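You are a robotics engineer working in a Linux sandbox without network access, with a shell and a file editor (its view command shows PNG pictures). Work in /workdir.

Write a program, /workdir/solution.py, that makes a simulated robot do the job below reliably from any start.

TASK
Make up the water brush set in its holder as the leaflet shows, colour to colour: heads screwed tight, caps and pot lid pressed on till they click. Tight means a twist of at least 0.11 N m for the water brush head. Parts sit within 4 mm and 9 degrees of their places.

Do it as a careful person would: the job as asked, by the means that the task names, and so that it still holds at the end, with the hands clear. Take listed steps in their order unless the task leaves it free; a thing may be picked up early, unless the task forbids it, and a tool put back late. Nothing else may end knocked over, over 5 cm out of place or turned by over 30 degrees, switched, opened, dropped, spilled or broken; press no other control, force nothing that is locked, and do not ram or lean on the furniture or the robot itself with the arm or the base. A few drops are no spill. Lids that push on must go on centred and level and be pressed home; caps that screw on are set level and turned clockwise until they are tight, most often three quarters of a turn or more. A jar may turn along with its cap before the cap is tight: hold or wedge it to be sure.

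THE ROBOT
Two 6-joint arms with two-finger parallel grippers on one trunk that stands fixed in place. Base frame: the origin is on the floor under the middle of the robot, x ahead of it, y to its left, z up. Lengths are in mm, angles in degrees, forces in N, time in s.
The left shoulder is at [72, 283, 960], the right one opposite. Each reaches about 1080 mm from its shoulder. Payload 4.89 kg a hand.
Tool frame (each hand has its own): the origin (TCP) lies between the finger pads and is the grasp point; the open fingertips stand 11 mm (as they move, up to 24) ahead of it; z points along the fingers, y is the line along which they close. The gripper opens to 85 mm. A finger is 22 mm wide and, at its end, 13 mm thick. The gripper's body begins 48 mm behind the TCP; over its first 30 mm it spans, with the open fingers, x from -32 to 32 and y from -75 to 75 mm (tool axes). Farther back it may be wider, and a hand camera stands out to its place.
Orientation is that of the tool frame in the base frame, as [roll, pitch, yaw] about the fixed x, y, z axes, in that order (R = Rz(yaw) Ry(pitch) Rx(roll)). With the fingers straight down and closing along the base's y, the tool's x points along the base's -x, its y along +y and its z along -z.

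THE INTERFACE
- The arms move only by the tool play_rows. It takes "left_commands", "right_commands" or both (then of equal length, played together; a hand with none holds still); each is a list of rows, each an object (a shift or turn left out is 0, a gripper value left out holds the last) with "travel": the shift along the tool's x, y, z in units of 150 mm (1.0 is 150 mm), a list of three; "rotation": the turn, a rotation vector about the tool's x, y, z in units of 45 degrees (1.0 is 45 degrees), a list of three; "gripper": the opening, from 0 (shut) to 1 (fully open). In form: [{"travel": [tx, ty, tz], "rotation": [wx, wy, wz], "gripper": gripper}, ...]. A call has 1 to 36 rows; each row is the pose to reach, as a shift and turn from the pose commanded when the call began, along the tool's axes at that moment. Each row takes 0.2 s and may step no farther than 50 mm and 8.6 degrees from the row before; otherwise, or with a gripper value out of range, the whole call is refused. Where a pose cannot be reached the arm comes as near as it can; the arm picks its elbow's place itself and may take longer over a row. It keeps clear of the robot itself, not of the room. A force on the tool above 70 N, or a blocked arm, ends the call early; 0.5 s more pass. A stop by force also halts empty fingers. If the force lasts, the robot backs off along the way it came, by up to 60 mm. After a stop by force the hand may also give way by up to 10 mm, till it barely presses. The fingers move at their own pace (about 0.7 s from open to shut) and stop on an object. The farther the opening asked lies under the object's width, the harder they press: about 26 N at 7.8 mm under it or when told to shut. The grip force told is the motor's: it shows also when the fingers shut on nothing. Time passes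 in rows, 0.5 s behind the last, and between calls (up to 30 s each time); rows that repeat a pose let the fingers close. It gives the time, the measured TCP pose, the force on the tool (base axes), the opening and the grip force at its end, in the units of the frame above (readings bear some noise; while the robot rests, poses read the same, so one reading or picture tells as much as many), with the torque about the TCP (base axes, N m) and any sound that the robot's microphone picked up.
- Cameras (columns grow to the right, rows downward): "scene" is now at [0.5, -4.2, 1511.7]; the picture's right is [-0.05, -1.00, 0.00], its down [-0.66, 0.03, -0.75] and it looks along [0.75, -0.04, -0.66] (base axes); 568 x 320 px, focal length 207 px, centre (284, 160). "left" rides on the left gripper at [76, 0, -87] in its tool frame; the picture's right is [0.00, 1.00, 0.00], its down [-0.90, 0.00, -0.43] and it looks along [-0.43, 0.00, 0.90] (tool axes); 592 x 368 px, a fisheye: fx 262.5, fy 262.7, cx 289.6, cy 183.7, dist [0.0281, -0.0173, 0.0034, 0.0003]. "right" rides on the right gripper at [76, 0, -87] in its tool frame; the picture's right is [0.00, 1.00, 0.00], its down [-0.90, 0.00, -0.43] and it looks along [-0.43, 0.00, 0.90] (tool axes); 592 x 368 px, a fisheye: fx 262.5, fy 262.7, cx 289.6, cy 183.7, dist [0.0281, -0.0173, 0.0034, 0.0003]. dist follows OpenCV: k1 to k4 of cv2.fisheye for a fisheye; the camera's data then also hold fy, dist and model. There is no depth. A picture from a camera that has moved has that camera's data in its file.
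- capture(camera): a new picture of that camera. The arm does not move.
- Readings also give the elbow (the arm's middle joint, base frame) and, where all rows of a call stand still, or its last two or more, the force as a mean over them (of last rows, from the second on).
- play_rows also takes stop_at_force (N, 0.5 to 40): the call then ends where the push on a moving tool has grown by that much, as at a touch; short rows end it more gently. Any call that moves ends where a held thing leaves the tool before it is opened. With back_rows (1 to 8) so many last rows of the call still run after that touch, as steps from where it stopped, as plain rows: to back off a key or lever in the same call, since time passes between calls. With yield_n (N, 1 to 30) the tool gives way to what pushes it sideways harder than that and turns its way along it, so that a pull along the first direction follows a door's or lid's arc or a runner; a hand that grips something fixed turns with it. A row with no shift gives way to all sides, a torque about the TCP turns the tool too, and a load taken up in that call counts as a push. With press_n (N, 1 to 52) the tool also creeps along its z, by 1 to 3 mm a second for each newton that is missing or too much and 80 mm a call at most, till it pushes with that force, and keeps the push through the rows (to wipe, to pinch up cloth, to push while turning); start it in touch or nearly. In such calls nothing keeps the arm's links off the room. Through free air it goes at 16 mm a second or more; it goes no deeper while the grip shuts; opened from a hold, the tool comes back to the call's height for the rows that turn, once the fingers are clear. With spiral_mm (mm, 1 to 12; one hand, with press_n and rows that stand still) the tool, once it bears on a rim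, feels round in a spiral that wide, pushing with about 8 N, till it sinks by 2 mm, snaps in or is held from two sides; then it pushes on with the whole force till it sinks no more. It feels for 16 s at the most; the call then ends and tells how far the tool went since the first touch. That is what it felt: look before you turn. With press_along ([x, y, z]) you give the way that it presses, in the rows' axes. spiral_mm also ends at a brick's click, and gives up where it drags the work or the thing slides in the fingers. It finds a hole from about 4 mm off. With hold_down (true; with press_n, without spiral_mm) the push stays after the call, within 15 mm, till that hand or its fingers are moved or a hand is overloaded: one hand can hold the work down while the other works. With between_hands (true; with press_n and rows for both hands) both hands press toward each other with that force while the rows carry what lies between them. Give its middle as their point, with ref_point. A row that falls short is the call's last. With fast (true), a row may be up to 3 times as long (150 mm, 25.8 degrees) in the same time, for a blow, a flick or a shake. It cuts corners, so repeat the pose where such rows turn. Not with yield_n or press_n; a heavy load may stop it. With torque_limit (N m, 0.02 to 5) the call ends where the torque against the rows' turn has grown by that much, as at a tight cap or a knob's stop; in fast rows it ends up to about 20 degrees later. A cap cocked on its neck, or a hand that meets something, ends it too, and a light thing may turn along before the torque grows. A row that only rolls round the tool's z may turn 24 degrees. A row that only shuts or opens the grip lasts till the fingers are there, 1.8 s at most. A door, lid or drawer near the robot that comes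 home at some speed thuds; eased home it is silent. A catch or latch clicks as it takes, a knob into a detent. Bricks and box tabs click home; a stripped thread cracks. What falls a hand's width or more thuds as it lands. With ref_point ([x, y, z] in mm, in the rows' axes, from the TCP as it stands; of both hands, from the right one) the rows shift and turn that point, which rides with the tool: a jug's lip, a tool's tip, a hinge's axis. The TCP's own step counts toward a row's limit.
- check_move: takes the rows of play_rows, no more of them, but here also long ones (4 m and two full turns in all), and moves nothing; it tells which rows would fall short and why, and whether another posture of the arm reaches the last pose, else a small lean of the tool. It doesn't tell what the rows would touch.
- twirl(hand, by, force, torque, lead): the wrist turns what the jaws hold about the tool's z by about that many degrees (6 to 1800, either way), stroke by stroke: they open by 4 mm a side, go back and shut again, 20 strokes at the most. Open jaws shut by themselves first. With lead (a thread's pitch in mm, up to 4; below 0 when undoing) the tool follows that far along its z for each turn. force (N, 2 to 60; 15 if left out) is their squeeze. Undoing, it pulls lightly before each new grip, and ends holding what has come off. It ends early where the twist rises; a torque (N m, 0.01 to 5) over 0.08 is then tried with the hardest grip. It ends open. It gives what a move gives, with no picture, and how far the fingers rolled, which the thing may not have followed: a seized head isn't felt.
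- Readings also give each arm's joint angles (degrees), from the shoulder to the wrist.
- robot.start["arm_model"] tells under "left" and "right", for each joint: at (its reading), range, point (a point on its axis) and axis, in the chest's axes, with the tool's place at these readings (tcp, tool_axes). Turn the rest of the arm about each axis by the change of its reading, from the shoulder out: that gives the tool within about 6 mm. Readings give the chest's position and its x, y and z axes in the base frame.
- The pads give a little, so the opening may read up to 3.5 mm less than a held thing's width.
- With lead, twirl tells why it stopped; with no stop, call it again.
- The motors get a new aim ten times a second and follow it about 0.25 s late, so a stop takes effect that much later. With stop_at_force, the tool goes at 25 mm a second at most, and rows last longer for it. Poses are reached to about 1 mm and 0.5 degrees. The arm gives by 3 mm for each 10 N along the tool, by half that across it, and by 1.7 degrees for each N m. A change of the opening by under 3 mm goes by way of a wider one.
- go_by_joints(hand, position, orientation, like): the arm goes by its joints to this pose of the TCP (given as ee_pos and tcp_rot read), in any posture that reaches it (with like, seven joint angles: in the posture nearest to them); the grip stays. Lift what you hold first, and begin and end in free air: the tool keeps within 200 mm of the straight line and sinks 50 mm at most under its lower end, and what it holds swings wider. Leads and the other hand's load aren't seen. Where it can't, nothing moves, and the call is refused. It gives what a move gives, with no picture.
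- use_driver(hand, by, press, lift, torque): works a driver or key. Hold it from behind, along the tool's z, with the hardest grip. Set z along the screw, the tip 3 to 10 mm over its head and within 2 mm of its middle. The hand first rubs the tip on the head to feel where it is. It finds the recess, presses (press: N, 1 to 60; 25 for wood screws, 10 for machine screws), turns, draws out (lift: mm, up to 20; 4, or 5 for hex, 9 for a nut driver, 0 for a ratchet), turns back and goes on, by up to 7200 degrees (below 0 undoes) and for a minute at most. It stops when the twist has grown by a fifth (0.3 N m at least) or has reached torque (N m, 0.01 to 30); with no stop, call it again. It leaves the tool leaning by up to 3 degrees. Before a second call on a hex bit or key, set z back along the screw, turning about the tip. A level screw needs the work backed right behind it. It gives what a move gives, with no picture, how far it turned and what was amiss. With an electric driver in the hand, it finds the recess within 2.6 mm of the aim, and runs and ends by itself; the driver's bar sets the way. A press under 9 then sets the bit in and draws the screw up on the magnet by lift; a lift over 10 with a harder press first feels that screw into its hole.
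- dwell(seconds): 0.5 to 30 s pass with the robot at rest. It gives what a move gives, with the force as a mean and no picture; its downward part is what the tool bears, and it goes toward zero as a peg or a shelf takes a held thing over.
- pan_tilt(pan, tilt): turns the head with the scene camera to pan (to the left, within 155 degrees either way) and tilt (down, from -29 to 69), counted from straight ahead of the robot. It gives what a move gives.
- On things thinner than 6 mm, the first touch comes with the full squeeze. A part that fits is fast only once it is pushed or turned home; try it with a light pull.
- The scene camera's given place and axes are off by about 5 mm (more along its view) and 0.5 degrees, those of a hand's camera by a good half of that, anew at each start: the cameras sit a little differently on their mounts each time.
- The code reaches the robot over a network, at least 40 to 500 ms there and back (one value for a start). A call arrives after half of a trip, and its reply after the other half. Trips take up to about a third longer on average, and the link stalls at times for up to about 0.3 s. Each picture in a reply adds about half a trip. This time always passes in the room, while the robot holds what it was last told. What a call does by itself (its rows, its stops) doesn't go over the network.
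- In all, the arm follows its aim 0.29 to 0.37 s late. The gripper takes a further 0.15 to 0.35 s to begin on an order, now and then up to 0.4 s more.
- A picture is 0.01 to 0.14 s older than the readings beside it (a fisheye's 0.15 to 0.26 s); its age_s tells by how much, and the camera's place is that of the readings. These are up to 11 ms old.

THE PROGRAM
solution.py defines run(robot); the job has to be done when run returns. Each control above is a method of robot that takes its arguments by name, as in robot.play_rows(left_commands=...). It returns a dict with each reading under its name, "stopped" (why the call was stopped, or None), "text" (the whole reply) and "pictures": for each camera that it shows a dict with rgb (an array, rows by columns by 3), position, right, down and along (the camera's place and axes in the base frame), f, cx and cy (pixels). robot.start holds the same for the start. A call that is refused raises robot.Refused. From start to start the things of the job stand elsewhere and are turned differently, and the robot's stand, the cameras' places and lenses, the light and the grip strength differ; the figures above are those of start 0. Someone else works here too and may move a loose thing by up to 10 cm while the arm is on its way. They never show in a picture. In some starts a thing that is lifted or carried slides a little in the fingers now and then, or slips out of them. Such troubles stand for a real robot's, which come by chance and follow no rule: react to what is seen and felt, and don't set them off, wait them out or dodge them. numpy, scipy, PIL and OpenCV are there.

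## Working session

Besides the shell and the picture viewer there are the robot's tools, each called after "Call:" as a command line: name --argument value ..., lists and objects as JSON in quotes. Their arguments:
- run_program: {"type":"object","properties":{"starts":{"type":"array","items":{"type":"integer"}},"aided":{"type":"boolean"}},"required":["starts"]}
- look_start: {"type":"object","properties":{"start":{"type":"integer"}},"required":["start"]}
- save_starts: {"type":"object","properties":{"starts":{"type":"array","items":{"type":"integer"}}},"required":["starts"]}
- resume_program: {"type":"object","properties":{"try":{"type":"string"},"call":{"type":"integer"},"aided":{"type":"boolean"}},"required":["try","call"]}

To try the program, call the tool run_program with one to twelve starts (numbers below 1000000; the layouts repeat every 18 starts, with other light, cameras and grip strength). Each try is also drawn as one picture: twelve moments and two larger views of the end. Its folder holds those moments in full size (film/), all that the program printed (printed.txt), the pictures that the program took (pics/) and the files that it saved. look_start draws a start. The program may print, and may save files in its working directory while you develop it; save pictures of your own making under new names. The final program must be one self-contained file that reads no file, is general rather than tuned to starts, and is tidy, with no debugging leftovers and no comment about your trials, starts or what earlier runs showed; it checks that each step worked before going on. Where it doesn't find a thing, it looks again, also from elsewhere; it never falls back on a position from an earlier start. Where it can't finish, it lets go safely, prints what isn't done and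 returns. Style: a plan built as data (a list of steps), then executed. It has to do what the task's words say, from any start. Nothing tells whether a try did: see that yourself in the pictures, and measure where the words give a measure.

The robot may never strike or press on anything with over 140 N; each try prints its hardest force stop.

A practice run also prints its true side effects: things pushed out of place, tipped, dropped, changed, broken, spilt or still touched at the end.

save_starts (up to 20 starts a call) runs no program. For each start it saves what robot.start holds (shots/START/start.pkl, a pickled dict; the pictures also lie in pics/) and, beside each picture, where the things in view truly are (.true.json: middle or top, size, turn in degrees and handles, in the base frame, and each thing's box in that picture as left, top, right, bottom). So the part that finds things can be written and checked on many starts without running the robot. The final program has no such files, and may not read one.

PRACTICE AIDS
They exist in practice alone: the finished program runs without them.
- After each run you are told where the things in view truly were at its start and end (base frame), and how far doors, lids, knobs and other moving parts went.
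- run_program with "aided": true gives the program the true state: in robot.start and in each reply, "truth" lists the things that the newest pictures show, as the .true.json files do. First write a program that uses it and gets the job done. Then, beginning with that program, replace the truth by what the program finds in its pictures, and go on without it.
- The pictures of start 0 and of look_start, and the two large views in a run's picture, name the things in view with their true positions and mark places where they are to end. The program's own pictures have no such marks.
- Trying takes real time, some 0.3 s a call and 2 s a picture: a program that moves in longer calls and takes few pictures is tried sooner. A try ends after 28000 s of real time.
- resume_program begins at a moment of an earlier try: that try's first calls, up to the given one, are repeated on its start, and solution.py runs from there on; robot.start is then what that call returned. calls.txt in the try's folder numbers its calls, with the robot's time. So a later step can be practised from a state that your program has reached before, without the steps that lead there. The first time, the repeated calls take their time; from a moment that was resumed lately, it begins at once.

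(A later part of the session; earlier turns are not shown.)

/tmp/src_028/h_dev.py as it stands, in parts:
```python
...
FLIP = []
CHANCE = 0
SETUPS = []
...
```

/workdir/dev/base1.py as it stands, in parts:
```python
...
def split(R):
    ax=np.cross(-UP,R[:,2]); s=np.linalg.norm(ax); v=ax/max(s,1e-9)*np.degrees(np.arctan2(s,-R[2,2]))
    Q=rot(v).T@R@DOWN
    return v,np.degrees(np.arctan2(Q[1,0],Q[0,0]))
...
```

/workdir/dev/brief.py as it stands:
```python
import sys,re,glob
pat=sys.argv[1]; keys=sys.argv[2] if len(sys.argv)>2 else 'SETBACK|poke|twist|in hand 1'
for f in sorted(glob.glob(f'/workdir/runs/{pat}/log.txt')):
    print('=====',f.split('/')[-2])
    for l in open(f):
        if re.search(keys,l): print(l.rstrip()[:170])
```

```bash
cd /workdir && cat > dev/ends.py <<'E'
import glob,sys,numpy as np,cv2
from PIL import Image
ims=[]
for d in sorted(glob.glob(f'/workdir/runs/{sys.argv[1]}_start*'),key=lambda d:int(d.split('start')[1])):
    fs=sorted(glob.glob(d+'/pics/*.png'),key=lambda f:int(f.split('/')[-1].split('_')[0]))
    im=np.array(Image.open(fs[-1]).convert('RGB'))[::-1,::-1][20:330,130:520].copy()
    cv2.putText(im,d.split('_')[-1],(4,300),0,.6,(255,0,255),2); ims.append(im)
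ims+=[ims[0]*0]*(-len(ims)%4)
Image.fromarray(np.vstack([np.hstack(ims[i:i+4]) for i in range(0,len(ims),4)])).save('/workdir/pics/t.png')
E
python dev/ends.py 028; ls runs/028_start63 runs/028_start63/film
```

```text
runs/028_start63:
calls.txt
film
film.png
pics
printed.txt
solution.py

runs/028_start63/film:
00_0s.png
01_53s.png
02_112s.png
03_166s.png
04_275s.png
05_409s.png
06_518s.png
07_718s.png
08_986s.png
09_1288s.png
10_1431s.png
11_1606s.png
```

View /workdir/pics/t.png

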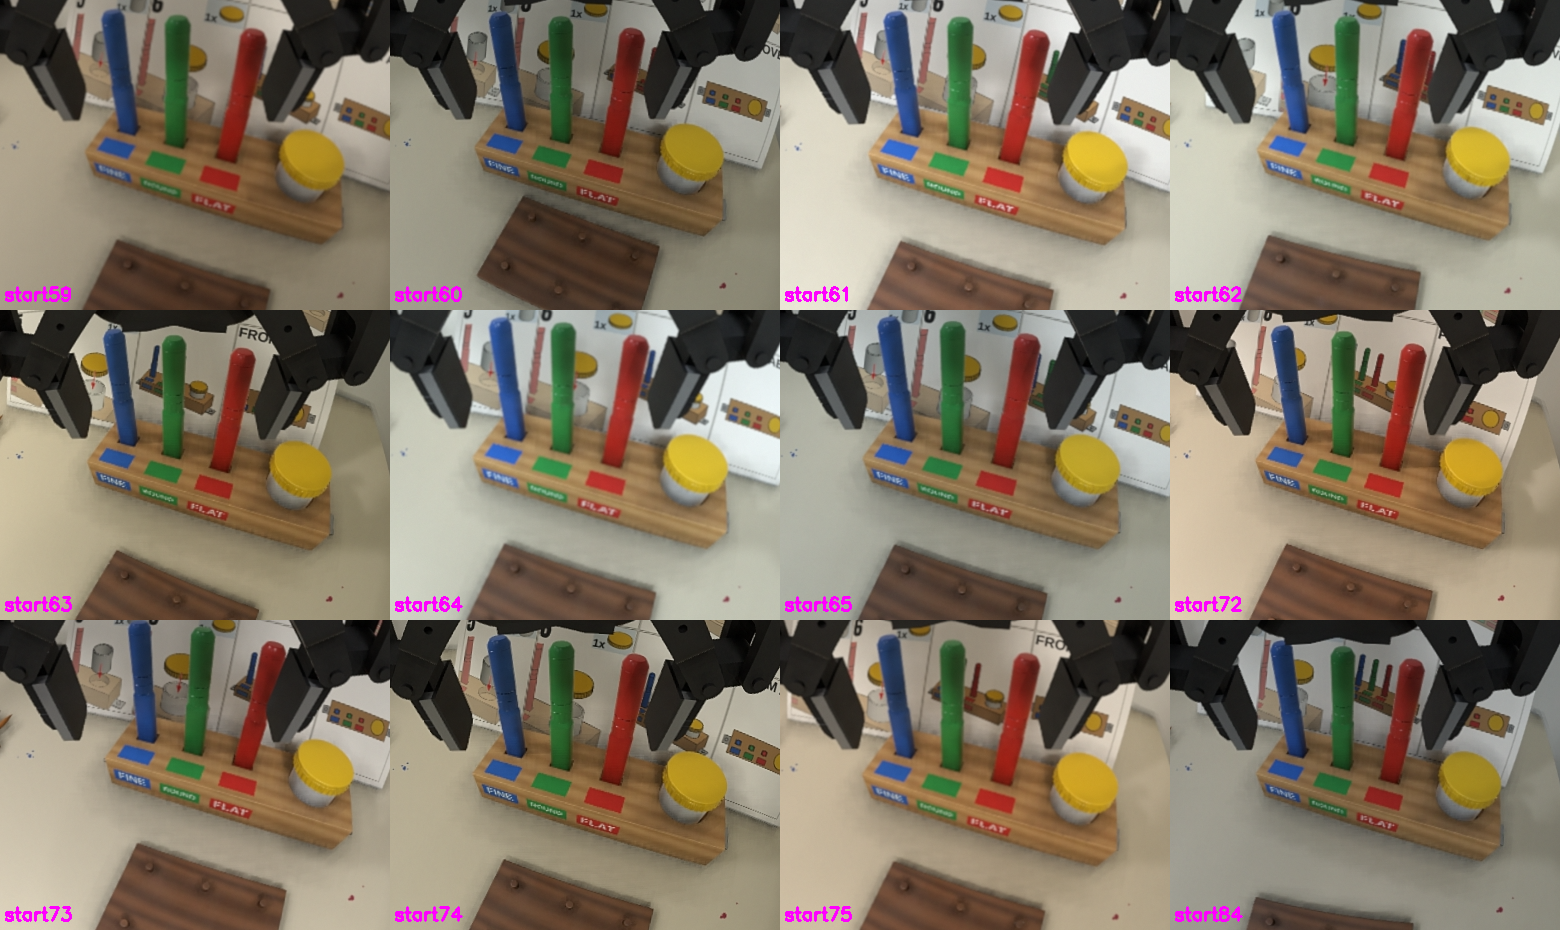

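View /workdir/runs/028_start63/film.png

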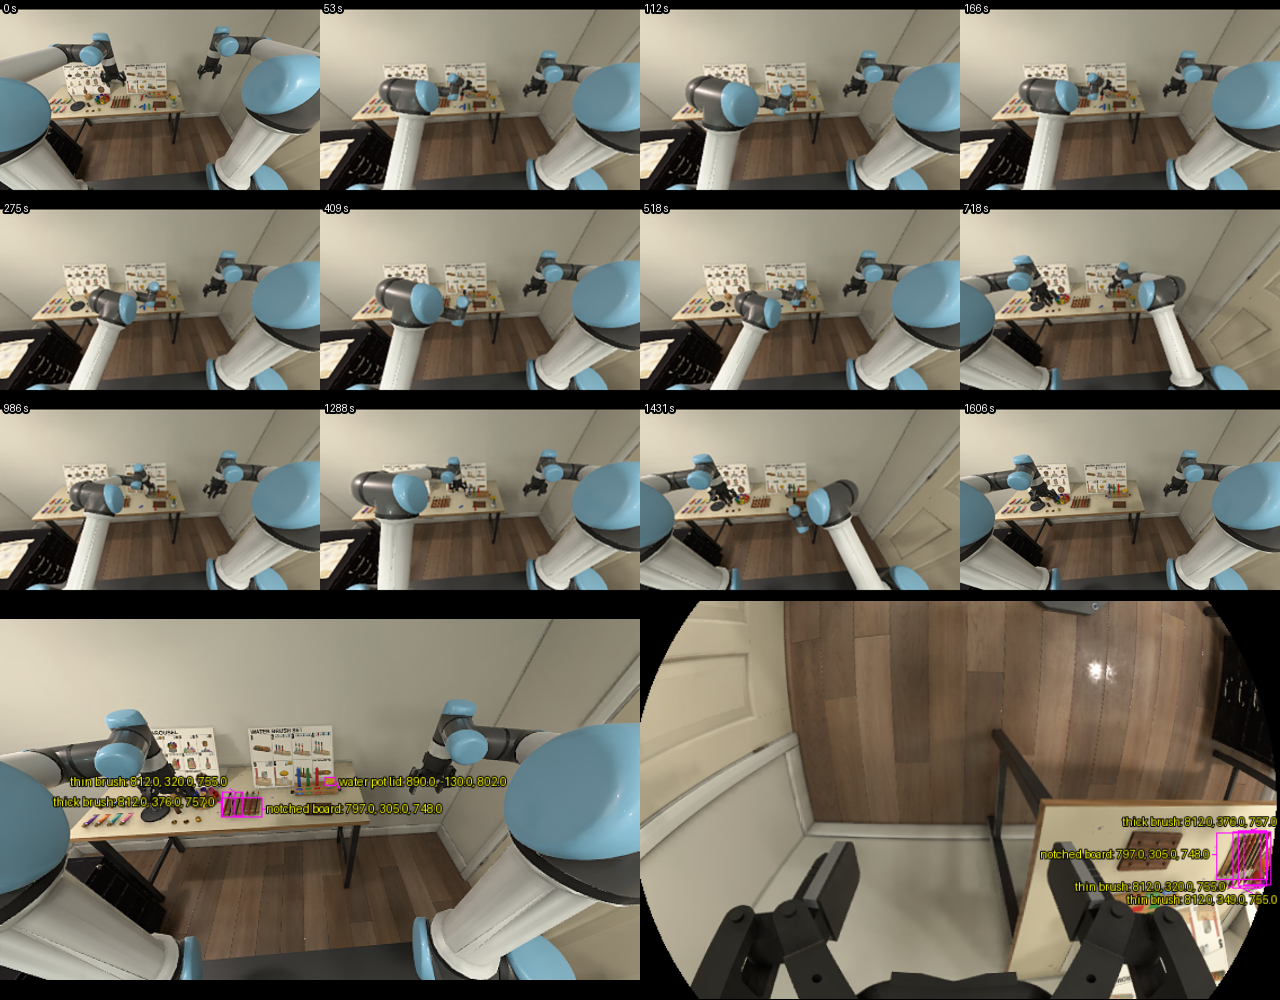

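```bash
cd /workdir && cp solution.py /workdir/dev/validated_028.py && sed -i "s/^CHANCE = 0$/CHANCE = 0.3/" src/h_dev.py && grep -n "^CHANCE\|^ONLY\|^SETUPS\|^PATIENCE\|^FLIP" src/h_dev.py && python dev/build.py
```

```text
72:ONLY = ()
73:FLIP = []
74:CHANCE = 0.3
75:SETUPS = []
1830 lines
```

Call:
run_program --starts '[22,24,25,28,31,32,33,35]' --aided true

```text
start 22: the program ran to its end; ended at 3665 s after 1320 calls; force stops 0; side effects: none; picture: runs/029_start22/film.png
truly, at the start (base frame, mm): water brush barrel middle [852.0, 185.0, 746.0], turned -85.0 degrees; water brush barrel middle [834.0, 87.0, 746.0], turned -59.0 degrees; water brush barrel middle [742.0, 178.0, 746.0], turned -70.0 degrees; water pot middle [712.0, -219.0, 761.0], turned -158.0 degrees; water brush head middle [715.0, 65.0, 763.0], turned 173.0 degrees; water brush cap middle [843.0, -90.0, 760.0], turned -147.0 degrees; water brush head middle [778.0, -196.0, 763.0], turned 80.0 degrees; water brush cap middle [782.0, -257.0, 760.0], turned -177.0 degrees; water brush head middle [755.0, 68.0, 762.0], turned -88.0 degrees; water brush cap middle [703.0, -166.0, 760.0], turned -97.0 degrees; water pot lid middle [845.0, -200.0, 746.0], turned 54.0 degrees; thick brush middle [812.0, 260.0, 757.0], turned -90.0 degrees; thick brush middle [812.0, 289.0, 757.0], turned -90.0 degrees; thin brush middle [812.0, 233.0, 755.0], turned -90.0 degrees; notched board middle [797.0, 305.0, 748.0], turned -90.0 degrees; thin brush middle [812.0, 320.0, 755.0], turned -90.0 degrees
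truly, at the end (base frame, mm): water brush barrel middle [891.0, 25.0, 791.0], turned -92.0 degrees; water brush barrel middle [891.0, -20.0, 791.0], turned -94.0 degrees; water brush barrel middle [891.0, -65.0, 791.0], turned -94.0 degrees; water pot middle [1116.0, -775.0, 22.0], turned 170.0 degrees; water brush head middle [891.0, 25.0, 850.0], turned -73.0 degrees; water brush cap middle [891.0, 25.0, 863.0], turned -33.0 degrees; water brush head middle [891.0, -20.0, 850.0], turned 83.0 degrees; water brush cap middle [891.0, -20.0, 863.0], turned -176.0 degrees; water brush head middle [891.0, -65.0, 849.0], turned -157.0 degrees; water brush cap middle [891.0, -65.0, 863.0], turned -56.0 degrees; water pot lid middle [847.0, -201.0, 746.0], turned 53.0 degrees; brass knob middle [722.0, 485.0, 750.0], turned -90.0 degrees; thick brush middle [812.0, 376.0, 757.0], turned -90.0 degrees; thin brush middle [812.0, 349.0, 755.0], turned -90.0 degrees; thin brush middle [812.0, 320.0, 755.0], turned -90.0 degrees; notched board middle [797.0, 305.0, 748.0], turned -90.0 degrees
Setback: dropped on purpose.
Setback: dropped on purpose.
The green head is tight at 0.19 N m.
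Setback: dropped on purpose.
The blue head is tight at 0.17 N m.
The red head is tight at 0.17 N m.
The green cap has clicked.
Setback: dropped on purpose.
The blue cap has clicked.
The red cap has clicked.
Setback: dropped on purpose.
Setback: the white pot is nowhere to be seen.
Setback: the white pot is nowhere to be seen.
Setback: the white pot is nowhere to be seen.
Setback: the white pot is nowhere to be seen.
Setback: the white pot is nowhere to be seen.
Setback: the white pot is nowhere to be seen.
Setback: the white pot is nowhere to be seen.
Setback: the white pot is nowhere to be seen.
Not done: white pot, yellow lid.

start 24: the program ran to its end; ended at 2802 s after 1139 calls; force stops 0; side effects: none; picture: runs/029_start24/film.png
truly, at the start (base frame, mm): water brush barrel middle [853.0, 179.0, 746.0], turned -87.0 degrees; water brush barrel middle [760.0, 41.0, 746.0], turned -94.0 degrees; water brush barrel middle [866.0, 119.0, 746.0], turned -84.0 degrees; water pot middle [697.0, -183.0, 761.0], turned 90.0 degrees; water brush head middle [731.0, 120.0, 763.0], turned 131.0 degrees; water brush cap middle [785.0, 135.0, 760.0], turned -64.0 degrees; water brush head middle [766.0, -82.0, 771.0], turned -22.0 degrees; water brush cap middle [724.0, -260.0, 760.0], turned -111.0 degrees; water brush head middle [809.0, 27.0, 762.0], turned -36.0 degrees; water brush cap middle [774.0, 96.0, 760.0], turned 71.0 degrees; water pot lid middle [808.0, -208.0, 746.0], turned -124.0 degrees; thick brush middle [812.0, 376.0, 757.0], turned -90.0 degrees; thin brush middle [812.0, 349.0, 755.0], turned -90.0 degrees; thin brush middle [812.0, 320.0, 755.0], turned -90.0 degrees; thick brush middle [812.0, 289.0, 757.0],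 turned -90.0 degrees; notched board middle [797.0, 305.0, 748.0], turned -90.0 degrees
truly, at the end (base frame, mm): water brush barrel middle [891.0, 25.0, 791.0], turned -94.0 degrees; water brush barrel middle [891.0, -20.0, 791.0], turned -92.0 degrees; water brush barrel middle [891.0, -65.0, 791.0], turned -93.0 degrees; water pot middle [697.0, -183.0, 761.0], turned 90.0 degrees; water brush head middle [891.0, 25.0, 850.0], turned 125.0 degrees; water brush cap middle [925.0, 83.0, 748.0], turned -2.0 degrees; water brush head middle [891.0, -20.0, 850.0], turned -76.0 degrees; water brush cap middle [891.0, -20.0, 863.0], turned -111.0 degrees; water brush head middle [891.0, -65.0, 849.0], turned -173.0 degrees; water brush cap middle [779.0, 98.0, 760.0], turned 74.0 degrees; water pot lid middle [808.0, -208.0, 746.0], turned -124.0 degrees; brass knob middle [722.0, 485.0, 750.0], turned -90.0 degrees; thick brush middle [812.0, 376.0, 757.0], turned -90.0 degrees; thin brush middle [812.0, 349.0, 755.0], turned -90.0 degrees; thin brush middle [812.0, 320.0, 755.0], turned -90.0 degrees; notched board middle [797.0, 305.0, 748.0], turned -90.0 degrees
Setback: dropped on purpose.
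Setback: dropped on purpose.
Setback: the red barrel is not in the fingers.
Setback: there was no way to take the red barrel.
Setback: the red barrel is not in the fingers.
The green head is tight at 0.14 N m.
Setback: dropped on purpose.
The blue head is tight at 0.17 N m.
The red head is tight at 0.14 N m.
The green cap has clicked.
Setback: dropped on purpose.
Setback: the left arm stopped in row 8 (left hand): the held thing left the tool; the commanded pose is now the measured one.
Setback: there was no way to take the blue cap.
Setback: there was no way to take the blue cap.
Setback: there was no way to take the blue cap.
Setback: there was no way to take the blue cap.
Setback: there was no way to take the blue cap.
Setback: there was no way to take the blue cap.
Setback: there was no way to take the blue cap.
Not done: blue cap, red cap, white pot, yellow lid.

start 25: the program ran to its end; ended at 1649 s after 652 calls; force stops 0; side effects: none; picture: runs/029_start25/film.png
truly, at the start (base frame, mm): water brush barrel middle [801.0, 145.0, 746.0], turned -80.0 degrees; water brush barrel middle [737.0, 81.0, 746.0], turned -83.0 degrees; water brush barrel middle [768.0, 200.0, 746.0], turned -92.0 degrees; water pot middle [692.0, -155.0, 761.0], turned 161.0 degrees; water brush head middle [691.0, -20.0, 763.0], turned -1.0 degrees; water brush cap middle [845.0, -103.0, 760.0], turned -156.0 degrees; water brush head middle [763.0, -209.0, 763.0], turned -9.0 degrees; water brush cap middle [764.0, -162.0, 760.0], turned 150.0 degrees; water brush head middle [808.0, -122.0, 762.0], turned 122.0 degrees; water brush cap middle [905.0, 206.0, 760.0], turned 161.0 degrees; water pot lid middle [828.0, -205.0, 746.0], turned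 -14.0 degrees; thin brush middle [812.0, 283.0, 755.0], turned -90.0 degrees; thick brush middle [812.0, 310.0, 757.0], turned -90.0 degrees; thick brush middle [812.0, 339.0, 757.0], turned -90.0 degrees; peg board middle [762.0, -15.0, 747.0], turned -90.0 degrees; notched board middle [797.0, 355.0, 748.0], turned -90.0 degrees
truly, at the end (base frame, mm): water brush barrel middle [891.0, 75.0, 791.0], turned 85.0 degrees; water brush barrel middle [891.0, 30.0, 791.0], turned -94.0 degrees; water brush barrel middle [891.0, -15.0, 791.0], turned -93.0 degrees; water pot middle [890.0, -79.0, 783.0], turned -180.0 degrees; water brush head middle [891.0, 75.0, 850.0], turned 73.0 degrees; water brush cap middle [891.0, 75.0, 863.0], turned 168.0 degrees; water brush head middle [891.0, 30.0, 850.0], turned -36.0 degrees; water brush cap middle [891.0, 30.0, 863.0], turned 151.0 degrees; water brush head middle [891.0, -15.0, 849.0], turned 150.0 degrees; water brush cap middle [891.0, -15.0, 863.0], turned -179.0 degrees; water pot lid middle [890.0, -79.0, 802.0], turned 5.0 degrees; brass knob middle [722.0, 535.0, 750.0], turned -90.0 degrees; thick brush middle [812.0, 426.0, 757.0], turned -90.0 degrees; thin brush middle [812.0, 399.0, 755.0], turned -90.0 degrees; thin brush middle [812.0, 370.0, 755.0], turned -90.0 degrees; notched board middle [797.0, 355.0, 748.0], turned -90.0 degrees
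Setback: dropped on purpose.
Setback: dropped on purpose.
The green head is tight at 0.17 N m.
The blue head is tight at 0.19 N m.
The red head is tight at 0.22 N m.
The green cap has clicked.
The blue cap has clicked.
The red cap has clicked.
The yellow lid has clicked.
The water brush set is made up.

start 28: the program ran to its end; ended at 1732 s after 670 calls; force stops 0; side effects: none; picture: runs/029_start28/film.png
truly, at the start (base frame, mm): water brush barrel middle [694.0, 191.0, 746.0], turned -98.0 degrees; water brush barrel middle [687.0, 141.0, 746.0], turned -89.0 degrees; water brush barrel middle [773.0, 260.0, 746.0], turned -99.0 degrees; water pot middle [641.0, -155.0, 761.0], turned -22.0 degrees; water brush head middle [642.0, 62.0, 763.0], turned 70.0 degrees; water brush cap middle [768.0, 218.0, 760.0], turned 29.0 degrees; water brush head middle [751.0, -57.0, 763.0], turned 24.0 degrees; water brush cap middle [652.0, -91.0, 760.0], turned -19.0 degrees; water brush head middle [828.0, 215.0, 762.0], turned 80.0 degrees; water brush cap middle [705.0, -127.0, 760.0], turned -29.0 degrees; water pot lid middle [834.0, -149.0, 746.0], turned -151.0 degrees; thin brush middle [762.0, 333.0, 755.0], turned -90.0 degrees; thick brush middle [762.0, 360.0, 757.0], turned -90.0 degrees; peg board middle [712.0, 35.0, 747.0], turned -90.0 degrees; thick brush middle [762.0, 389.0, 757.0], turned -90.0 degrees; notched board middle [747.0, 405.0, 748.0], turned -90.0 degrees
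truly, at the end (base frame, mm): water brush barrel middle [841.0, 125.0, 791.0], turned -94.0 degrees; water brush barrel middle [841.0, 80.0, 791.0], turned -95.0 degrees; water brush barrel middle [841.0, 35.0, 791.0], turned -94.0 degrees; water pot middle [840.0, -29.0, 783.0], turned -1.0 degrees; water brush head middle [841.0, 125.0, 850.0], turned 26.0 degrees; water brush cap middle [841.0, 125.0, 863.0], turned -165.0 degrees; water brush head middle [841.0, 80.0, 850.0], turned 69.0 degrees; water brush cap middle [841.0, 80.0, 863.0], turned 1.0 degrees; water brush head middle [841.0, 35.0, 849.0], turned 117.0 degrees; water brush cap middle [841.0, 35.0, 863.0], turned 33.0 degrees; water pot lid middle [840.0, -29.0, 802.0], turned -132.0 degrees; thick brush middle [762.0, 389.0, 757.0], turned -90.0 degrees; thin brush middle [762.0, 420.0, 755.0], turned -90.0 degrees; thin brush middle [762.0, 449.0, 755.0], turned -90.0 degrees; notched board middle [747.0, 405.0, 748.0], turned -90.0 degrees; thick brush middle [762.0, 476.0, 757.0], turned -90.0 degrees
Setback: the green barrel has slid far in the fingers.
Setback: the green barrel came down on something.
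The green head is tight at 0.17 N m.
The blue head is tight at 0.19 N m.
The red head is tight at 0.16 N m.
The green cap has clicked.
Setback: dropped on purpose.
The blue cap has clicked.
Setback: dropped on purpose.
The red cap has clicked.
Setback: the white pot is not seen where it was.
The yellow lid has clicked.
The water brush set is made up.

start 31: the program ran to its end; ended at 2261 s after 756 calls; force stops 0; side effects: none; picture: runs/029_start31/film.png
truly, at the start (base frame, mm): water brush barrel middle [750.0, 105.0, 746.0], turned -91.0 degrees; water brush barrel middle [756.0, 15.0, 746.0], turned -128.0 degrees; water brush barrel middle [780.0, 165.0, 746.0], turned -93.0 degrees; water pot middle [694.0, -245.0, 761.0], turned 23.0 degrees; water brush head middle [687.0, 222.0, 763.0], turned 75.0 degrees; water brush cap middle [841.0, -7.0, 760.0], turned 70.0 degrees; water brush head middle [831.0, -223.0, 763.0], turned 22.0 degrees; water brush cap middle [871.0, -252.0, 760.0], turned -47.0 degrees; water brush head middle [691.0, 47.0, 762.0], turned -72.0 degrees; water brush cap middle [794.0, -189.0, 748.0], turned 10.0 degrees; water pot lid middle [772.0, -239.0, 746.0], turned -86.0 degrees; peg board middle [777.0, -107.0, 747.0], turned -72.0 degrees; thin brush middle [812.0, 233.0, 755.0], turned -90.0 degrees; thick brush middle [812.0, 260.0, 757.0], turned -90.0 degrees; thick brush middle [812.0, 289.0, 757.0], turned -90.0 degrees; notched board middle [797.0, 305.0, 748.0], turned -90.0 degrees
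truly, at the end (base frame, mm): water brush barrel middle [891.0, 25.0, 791.0], turned -96.0 degrees; water brush barrel middle [891.0, -20.0, 791.0], turned -94.0 degrees; water brush barrel middle [891.0, -65.0, 791.0], turned 85.0 degrees; water pot middle [694.0, -245.0, 761.0], turned 23.0 degrees; water brush head middle [891.0, 25.0, 850.0], turned 28.0 degrees; water brush cap middle [843.0, -32.0, 748.0], turned -6.0 degrees; water brush head middle [891.0, -20.0, 850.0], turned 26.0 degrees; water brush cap middle [891.0, -20.0, 863.0], turned -62.0 degrees; water brush head middle [891.0, -65.0, 849.0], turned 112.0 degrees; water brush cap middle [794.0, -189.0, 748.0], turned 10.0 degrees; water pot lid middle [772.0, -239.0, 746.0], turned -86.0 degrees; brass knob middle [722.0, 485.0, 750.0], turned -90.0 degrees; thick brush middle [812.0, 376.0, 757.0], turned -90.0 degrees; thin brush middle [812.0, 349.0, 755.0], turned -90.0 degrees; thin brush middle [812.0, 320.0, 755.0], turned -90.0 degrees; notched board middle [797.0, 305.0, 748.0], turned -90.0 degrees
Setback: dropped on purpose.
The green head is tight at 0.17 N m.
The blue head is tight at 0.19 N m.
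Setback: dropped on purpose.
The red head is tight at 0.16 N m.
Setback: dropped on purpose.
The green cap has clicked.
Setback: the blue cap is not in the fingers.
Setback: there was no way to take the blue cap.
Setback: there was no way to take the blue cap.
Setback: there was no way to take the blue cap.
Setback: there was no way to take the blue cap.
Setback: there was no way to take the blue cap.
Setback: there was no way to take the blue cap.
Setback: there was no way to take the blue cap.
Not done: blue cap, red cap, white pot, yellow lid.

start 32: the program ran to its end; ended at 2166 s after 904 calls; force stops 0; side effects: none; picture: runs/029_start32/film.png
truly, at the start (base frame, mm): water brush barrel middle [731.0, 46.0, 746.0], turned -92.0 degrees; water brush barrel middle [748.0, -4.0, 746.0], turned -94.0 degrees; water brush barrel middle [758.0, 128.0, 746.0], turned -91.0 degrees; water pot middle [726.0, -259.0, 761.0], turned -48.0 degrees; water brush head middle [879.0, 112.0, 763.0], turned -113.0 degrees; water brush cap middle [850.0, 48.0, 760.0], turned 23.0 degrees; water brush head middle [813.0, -251.0, 763.0], turned -31.0 degrees; water brush cap middle [813.0, 47.0, 760.0], turned 67.0 degrees; water brush head middle [818.0, -11.0, 762.0], turned 159.0 degrees; water brush cap middle [714.0, -81.0, 748.0], turned 92.0 degrees; water pot lid middle [878.0, -270.0, 746.0], turned -173.0 degrees; thick brush middle [812.0, 210.0, 757.0], turned -90.0 degrees; thick brush middle [812.0, 239.0, 757.0], turned -90.0 degrees; thin brush middle [812.0, 183.0, 755.0], turned -90.0 degrees; thin brush middle [812.0, 270.0, 755.0], turned -90.0 degrees; notched board middle [797.0, 255.0, 748.0], turned -90.0 degrees
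truly, at the end (base frame, mm): water brush barrel middle [891.0, -25.0, 791.0], turned -93.0 degrees; water brush barrel middle [891.0, -70.0, 791.0], turned 88.0 degrees; water brush barrel middle [891.0, -115.0, 791.0], turned -92.0 degrees; water pot middle [890.0, -180.0, 783.0], turned -26.0 degrees; water brush head middle [891.0, -25.0, 850.0], turned -156.0 degrees; water brush cap middle [891.0, -25.0, 863.0], turned 103.0 degrees; water brush head middle [891.0, -70.0, 850.0], turned -22.0 degrees; water brush cap middle [891.0, -70.0, 863.0], turned 156.0 degrees; water brush head middle [891.0, -115.0, 849.0], turned -95.0 degrees; water brush cap middle [891.0, -115.0, 863.0], turned -104.0 degrees; water pot lid middle [890.0, -180.0, 802.0], turned 155.0 degrees; brass knob middle [722.0, 435.0, 750.0], turned -90.0 degrees; spacer sleeve middle [782.0, 545.0, 760.0], turned -90.0 degrees; thick brush middle [812.0, 326.0, 757.0], turned -90.0 degrees; thin brush middle [812.0, 299.0, 755.0], turned -90.0 degrees; thin brush middle [812.0, 270.0, 755.0], turned -90.0 degrees
Setback: dropped on purpose.
Setback: dropped on purpose.
The green head is tight at 0.15 N m.
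The blue head is tight at 0.18 N m.
Setback: dropped on purpose.
The red head is tight at 0.19 N m.
Setback: dropped on purpose.
Setback: the green cap came down on something.
The green cap has clicked.
The blue cap has clicked.
The red cap has clicked.
The yellow lid has clicked.
The water brush set is made up.

start 33: the program ran to its end; ended at 1790 s after 770 calls; force stops 0; side effects: none; picture: runs/029_start33/film.png
truly, at the start (base frame, mm): water brush barrel middle [791.0, 238.0, 746.0], turned -76.0 degrees; water brush barrel middle [760.0, 191.0, 746.0], turned -94.0 degrees; water brush barrel middle [859.0, 321.0, 746.0], turned -107.0 degrees; water pot middle [725.0, -45.0, 761.0], turned 60.0 degrees; water brush head middle [690.0, 77.0, 763.0], turned 67.0 degrees; water brush cap middle [816.0, 182.0, 760.0], turned 167.0 degrees; water brush head middle [774.0, 337.0, 763.0], turned 59.0 degrees; water brush cap middle [896.0, -92.0, 760.0], turned -82.0 degrees; water brush head middle [785.0, -9.0, 762.0], turned 72.0 degrees; water pot lid middle [822.0, -86.0, 746.0], turned -96.0 degrees; thin brush middle [812.0, 383.0, 755.0], turned -90.0 degrees; thick brush middle [812.0, 410.0, 757.0], turned -90.0 degrees; thick brush middle [812.0, 439.0, 757.0], turned -90.0 degrees; notched board middle [797.0, 455.0, 748.0], turned -90.0 degrees; thin brush middle [812.0, 470.0, 755.0], turned -90.0 degrees; thin brush middle [812.0, 499.0, 755.0], turned -90.0 degrees
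truly, at the end (base frame, mm): water brush barrel middle [891.0, 175.0, 791.0], turned -94.0 degrees; water brush barrel middle [891.0, 130.0, 791.0], turned -93.0 degrees; water brush barrel middle [891.0, 85.0, 791.0], turned -90.0 degrees; water pot middle [890.0, 20.0, 783.0], turned -125.0 degrees; water brush head middle [891.0, 175.0, 850.0], turned 24.0 degrees; water brush cap middle [891.0, 175.0, 863.0], turned -76.0 degrees; water brush head middle [891.0, 130.0, 850.0], turned 156.0 degrees; water brush cap middle [891.0, 130.0, 863.0], turned -20.0 degrees; water brush head middle [891.0, 85.0, 849.0], turned 80.0 degrees; water brush cap middle [891.0, 85.0, 863.0], turned 120.0 degrees; water pot lid middle [890.0, 20.0, 802.0], turned -78.0 degrees; thick brush middle [812.0, 410.0, 757.0], turned -90.0 degrees; thick brush middle [812.0, 439.0, 757.0], turned -90.0 degrees; thin brush middle [812.0, 383.0, 755.0], turned -90.0 degrees; notched board middle [797.0, 455.0, 748.0], turned -90.0 degrees; thin brush middle [812.0, 470.0, 755.0], turned -90.0 degrees
Setback: dropped on purpose.
The green head is tight at 0.14 N m.
The blue head is tight at 0.18 N m.
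Setback: dropped on purpose.
The red head is tight at 0.17 N m.
The green cap has clicked.
Setback: dropped on purpose.
The blue cap has clicked.
Setback: dropped on purpose.
The red cap has clicked.
Setback: dropped on purpose.
The yellow lid has clicked.
The water brush set is made up.

start 35: the program ran to its end; ended at 1619 s after 738 calls; force stops 0; side effects: none; picture: runs/029_start35/film.png
truly, at the start (base frame, mm): water brush barrel middle [784.0, 90.0, 746.0], turned -96.0 degrees; water brush barrel middle [770.0, 19.0, 746.0], turned -87.0 degrees; water brush barrel middle [755.0, 135.0, 746.0], turned -91.0 degrees; water pot middle [813.0, -240.0, 761.0], turned -160.0 degrees; water brush head middle [694.0, -12.0, 763.0], turned -145.0 degrees; water brush cap middle [693.0, -75.0, 760.0], turned 71.0 degrees; water brush head middle [827.0, -8.0, 747.0], turned 104.0 degrees; water brush cap middle [712.0, -191.0, 760.0], turned 44.0 degrees; water brush head middle [723.0, 78.0, 762.0], turned -67.0 degrees; water brush cap middle [932.0, 227.0, 760.0], turned -135.0 degrees; water pot lid middle [719.0, -261.0, 746.0], turned 0.0 degrees; thick brush middle [812.0, 260.0, 757.0], turned -90.0 degrees; thick brush middle [812.0, 289.0, 757.0], turned -90.0 degrees; thin brush middle [812.0, 233.0, 755.0], turned -90.0 degrees; thin brush middle [812.0, 320.0, 755.0], turned -90.0 degrees; notched board middle [797.0, 305.0, 748.0], turned -90.0 degrees
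truly, at the end (base frame, mm): water brush barrel middle [891.0, 25.0, 791.0], turned -94.0 degrees; water brush barrel middle [891.0, -20.0, 791.0], turned -95.0 degrees; water brush barrel middle [891.0, -65.0, 791.0], turned -94.0 degrees; water pot middle [888.0, -129.0, 783.0], turned -134.0 degrees; water brush head middle [891.0, 25.0, 850.0], turned -180.0 degrees; water brush cap middle [891.0, 25.0, 863.0], turned 52.0 degrees; water brush head middle [891.0, -20.0, 850.0], turned 156.0 degrees; water brush cap middle [891.0, -20.0, 863.0], turned 42.0 degrees; water brush head middle [891.0, -65.0, 849.0], turned -141.0 degrees; water brush cap middle [891.0, -65.0, 863.0], turned -115.0 degrees; water pot lid middle [888.0, -129.0, 802.0], turned 15.0 degrees; brass knob middle [722.0, 485.0, 750.0], turned -90.0 degrees; thick brush middle [812.0, 376.0, 757.0], turned -90.0 degrees; thin brush middle [812.0, 349.0, 755.0], turned -90.0 degrees; thin brush middle [812.0, 320.0, 755.0], turned -90.0 degrees; notched board middle [797.0, 305.0, 748.0], turned -90.0 degrees
The green head is tight at 0.15 N m.
The blue head is tight at 0.18 N m.
The red head is tight at 0.19 N m.
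Setback: dropped on purpose.
The green cap has clicked.
The blue cap has clicked.
The red cap has clicked.
Setback: dropped on purpose.
Setback: dropped on purpose.
Setback: the yellow lid is not in the fingers.
The yellow lid has clicked.
The water brush set is made up.
```

```bash
cd /workdir && cp dev/validated_028.py solution.py && wc -l solution.py src/*.py && ls && python dev/brief.py '029_start24' 'SETBACK|DROPP|found|shift|drag' | tail -40
```

```text
  1607 solution.py
   262 src/a_core.py
   104 src/b_shapes.py
   200 src/c_vision.py
   264 src/d_find.py
   206 src/e_bench.py
   312 src/f_handle.py
   290 src/g_steps.py
   192 src/h_dev.py
  3437 total
dev
pics
runs
shots
solution.py
src
start0
[2124 #127] SETBACK the left arm stopped in row 8 (left hand): the held thing left the tool; the commanded pose is now the measured one
[2190 #138] found blue cap [924.7  82.9 747.4] 0.67 <off [-0.3 -0.1 -0.6] tilt 90/90 z [737.0, 759.0]>
[2190 #138] found red cap [779.   97.9 760.3] 0.91 <off [ 0.  -0.1  0.3] tilt 0/0 z [740.0, 781.0]>
[2190 #138] found yellow lid [ 807.9 -207.9  745.3] 0.82 <off [-0.1  0.1 -0.7] tilt 0/0 z [740.0, 751.0]>
[2190 #138] found white pot [ 696.8 -182.8  760.8] 0.94 <off [-0.2  0.2 -0.2] tilt 0/0 z [740.0, 782.0]>
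[2190 #138] SETBACK there was no way to take the blue cap
[2270 #149] found blue cap [924.6  82.8 747.4] 0.69 <off [-0.4 -0.2 -0.6] tilt 90/90 z [737.0, 759.0]>
[2270 #149] found red cap [779.   98.  760.3] 0.89 <off [0.  0.  0.3] tilt 0/0 z [740.0, 781.0]>
[2270 #149] found yellow lid [ 807.9 -208.   745.3] 0.83 <off [-0.1  0.  -0.7] tilt 0/0 z [740.0, 751.0]>
[2270 #149] found white pot [ 696.7 -183.   760.8] 0.92 <off [-0.3  0.  -0.2] tilt 0/0 z [740.0, 782.0]>
[2270 #149] SETBACK there was no way to take the blue cap
[2354 #160] found blue cap [924.6  82.9 747.4] 0.67 <off [-0.4 -0.1 -0.6] tilt 90/90 z [737.0, 759.0]>
[2354 #160] found red cap [779.1  97.9 760.3] 0.89 <off [ 0.1 -0.1  0.3] tilt 0/0 z [740.0, 781.0]>
[2354 #160] found yellow lid [ 808.1 -208.   745.3] 0.86 <off [ 0.1 -0.  -0.7] tilt 0/0 z [740.0, 751.0]>
[2354 #160] found white pot [ 696.7 -183.   760.8] 0.94 <off [-0.3 -0.  -0.2] tilt 0/0 z [740.0, 782.0]>
[2354 #160] SETBACK there was no way to take the blue cap
[2445 #171] found blue cap [924.6  82.9 747.4] 0.69 <off [-0.4 -0.1 -0.6] tilt 90/90 z [737.0, 759.0]>
[2445 #171] found red cap [779.   97.9 760.3] 0.91 <off [ 0.  -0.1  0.3] tilt 0/0 z [740.0, 781.0]>
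[2445 #171] found yellow lid [ 808.  -208.1  745.3] 0.86 <off [-0.  -0.1 -0.7] tilt 0/0 z [740.0, 751.0]>
[2445 #171] found white pot [ 696.7 -183.   760.8] 0.96 <off [-0.3  0.  -0.2] tilt 0/0 z [740.0, 782.0]>
[2445 #171] SETBACK there was no way to take the blue cap
[2535 #182] found blue cap [924.6  82.9 747.4] 0.68 <off [-0.4 -0.1 -0.6] tilt 90/90 z [737.0, 759.0]>
[2535 #182] found red cap [779.   98.  760.3] 0.9 <off [ 0.  -0.   0.3] tilt 0/0 z [740.0, 781.0]>
[2535 #182] found yellow lid [ 807.9 -208.1  745.3] 0.84 <off [-0.1 -0.1 -0.7] tilt 0/0 z [740.0, 751.0]>
[2535 #182] found white pot [ 696.7 -182.9  760.8] 0.91 <off [-0.3  0.1 -0.2] tilt 0/0 z [740.0, 782.0]>
[2535 #182] SETBACK there was no way to take the blue cap
[2619 #193] found blue cap [924.5  83.  747.4] 0.68 <off [-0.5 -0.  -0.6] tilt 90/90 z [737.0, 759.0]>
[2619 #193] found red cap [779.2  97.9 760.3] 0.92 <off [ 0.2 -0.1  0.3] tilt 0/0 z [740.0, 781.0]>
[2619 #193] found yellow lid [ 808.  -208.1  745.3] 0.87 <off [-0.  -0.1 -0.7] tilt 0/0 z [740.0, 751.0]>
[2619 #193] found white pot [ 696.8 -183.   760.8] 0.87 <off [-0.2  0.  -0.2] tilt 0/0 z [740.0, 782.0]>
[2619 #193] SETBACK there was no way to take the blue cap
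[2701 #204] found blue cap [924.7  83.  747.4] 0.68 <off [-0.3  0.  -0.6] tilt 90/90 z [737.0, 759.0]>
[2701 #204] found red cap [779.2  98.  760.3] 0.92 <off [0.2 0.  0.3] tilt 0/0 z [740.0, 781.0]>
[2701 #204] found yellow lid [ 808.  -207.9  745.3] 0.83 <off [ 0.   0.1 -0.7] tilt 0/0 z [740.0, 751.0]>
[2701 #204] found white pot [ 696.7 -182.8  760.8] 0.86 <off [-0.3  0.2 -0.2] tilt 0/0 z [740.0, 782.0]>
[2701 #204] SETBACK there was no way to take the blue cap
[2785 #215] found blue cap [924.7  82.8 747.4] 0.71 <off [-0.3 -0.2 -0.6] tilt 90/90 z [737.0, 759.0]>
[2785 #215] found red cap [779.1  97.8 760.3] 0.9 <off [ 0.1 -0.2  0.3] tilt 0/0 z [740.0, 781.0]>
[2785 #215] found yellow lid [ 807.9 -208.   745.3] 0.83 <off [-0.1 -0.  -0.7] tilt 0/0 z [740.0, 751.0]>
[2785 #215] found white pot [ 696.9 -182.9  760.8] 0.94 <off [-0.1  0.1 -0.2] tilt 0/0 z [740.0, 782.0]>
```

```bash
cd /workdir && python dev/brief.py '029_start31' 'SETBACK|DROPP|found|shift|drag' | tail -40; ls tries 2>/dev/null | tail -30
```

```text
[1503 #77] SETBACK the blue cap is not in the fingers
[1569 #88] found blue cap [842.6 -32.2 747.5] 0.86 <off [-0.4 -0.2 -0.5] tilt 90/90 z [740.0, 756.0]>
[1569 #88] found red cap [ 794.5 -189.3  747.5] 0.74 <off [ 0.5 -0.3 -0.5] tilt 90/89 z [737.0, 759.0]>
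[1569 #88] found yellow lid [ 771.9 -239.5  745.3] 0.76 <off [-0.1 -0.5 -0.7] tilt 0/0 z [740.0, 751.0]>
[1569 #88] found white pot [ 694.1 -245.1  760.8] 0.94 <off [ 0.1 -0.1 -0.2] tilt 0/0 z [740.0, 782.0]>
[1569 #88] SETBACK there was no way to take the blue cap
[1667 #99] found blue cap [842.6 -32.1 747.5] 0.84 <off [-0.4 -0.1 -0.5] tilt 90/90 z [740.0, 756.0]>
[1667 #99] found red cap [ 794.5 -189.   747.5] 0.74 <off [ 0.5  0.  -0.5] tilt 90/89 z [737.0, 759.0]>
[1667 #99] found yellow lid [ 771.7 -239.4  745.3] 0.74 <off [-0.3 -0.4 -0.7] tilt 0/0 z [740.0, 751.0]>
[1667 #99] found white pot [ 694.  -245.   760.8] 0.9 <off [ 0.  -0.  -0.2] tilt 0/0 z [740.0, 782.0]>
[1667 #99] SETBACK there was no way to take the blue cap
[1763 #110] found blue cap [842.6 -32.2 747.5] 0.85 <off [-0.4 -0.2 -0.5] tilt 90/90 z [740.0, 756.0]>
[1763 #110] found red cap [ 794.4 -189.3  747.5] 0.74 <off [ 0.4 -0.3 -0.5] tilt 90/89 z [737.0, 759.0]>
[1763 #110] found yellow lid [ 771.6 -239.3  745.3] 0.76 <off [-0.4 -0.3 -0.7] tilt 0/0 z [740.0, 751.0]>
[1763 #110] found white pot [ 694.1 -244.9  760.8] 0.92 <off [ 0.1  0.1 -0.2] tilt 0/0 z [740.0, 782.0]>
[1763 #110] SETBACK there was no way to take the blue cap
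[1860 #121] found blue cap [842.7 -32.2 747.5] 0.84 <off [-0.3 -0.2 -0.5] tilt 90/90 z [740.0, 756.0]>
[1860 #121] found red cap [ 794.5 -189.   747.5] 0.7 <off [ 0.5 -0.  -0.5] tilt 90/89 z [737.0, 759.0]>
[1860 #121] found yellow lid [ 771.7 -239.3  745.3] 0.76 <off [-0.3 -0.3 -0.7] tilt 0/0 z [740.0, 751.0]>
[1860 #121] found white pot [ 694.1 -244.8  760.8] 0.92 <off [ 0.1  0.2 -0.2] tilt 0/0 z [740.0, 782.0]>
[1860 #121] SETBACK there was no way to take the blue cap
[1957 #132] found blue cap [842.5 -32.2 747.5] 0.84 <off [-0.5 -0.2 -0.5] tilt 90/90 z [740.0, 756.0]>
[1957 #132] found red cap [ 794.5 -189.4  747.5] 0.74 <off [ 0.5 -0.4 -0.5] tilt 90/89 z [737.0, 759.0]>
[1957 #132] found yellow lid [ 771.7 -239.5  745.3] 0.72 <off [-0.3 -0.5 -0.7] tilt 0/0 z [740.0, 751.0]>
[1957 #132] found white pot [ 694.  -245.1  760.8] 0.82 <off [ 0.  -0.1 -0.2] tilt 0/0 z [740.0, 782.0]>
[1957 #132] SETBACK there was no way to take the blue cap
[2054 #143] found blue cap [842.6 -32.  747.5] 0.87 <off [-0.4 -0.  -0.5] tilt 90/90 z [740.0, 756.0]>
[2054 #143] found red cap [ 794.5 -189.1  747.5] 0.75 <off [ 0.5 -0.1 -0.5] tilt 90/89 z [737.0, 759.0]>
[2054 #143] found yellow lid [ 771.8 -239.2  745.3] 0.74 <off [-0.2 -0.2 -0.7] tilt 0/0 z [740.0, 751.0]>
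[2054 #143] found white pot [ 694.1 -244.8  760.8] 0.88 <off [ 0.1  0.2 -0.2] tilt 0/0 z [740.0, 782.0]>
[2054 #143] SETBACK there was no way to take the blue cap
[2151 #154] found blue cap [842.6 -32.2 747.5] 0.83 <off [-0.4 -0.2 -0.5] tilt 90/90 z [740.0, 756.0]>
[2151 #154] found red cap [ 794.5 -189.3  747.5] 0.74 <off [ 0.5 -0.3 -0.5] tilt 90/89 z [737.0, 759.0]>
[2151 #154] found yellow lid [ 771.9 -239.5  745.3] 0.76 <off [-0.1 -0.5 -0.7] tilt 0/0 z [740.0, 751.0]>
[2151 #154] found white pot [ 694.2 -245.   760.8] 0.9 <off [ 0.2 -0.  -0.2] tilt 0/0 z [740.0, 782.0]>
[2151 #154] SETBACK there was no way to take the blue cap
[2247 #165] found blue cap [842.7 -32.1 747.5] 0.84 <off [-0.3 -0.1 -0.5] tilt 90/90 z [740.0, 756.0]>
[2247 #165] found red cap [ 794.5 -189.2  747.5] 0.74 <off [ 0.5 -0.2 -0.5] tilt 90/89 z [737.0, 759.0]>
[2247 #165] found yellow lid [ 771.7 -239.5  745.3] 0.79 <off [-0.3 -0.5 -0.7] tilt 0/0 z [740.0, 751.0]>
[2247 #165] found white pot [ 694.  -245.   760.8] 0.93 <off [ 0.   0.  -0.2] tilt 0/0 z [740.0, 782.0]>
```

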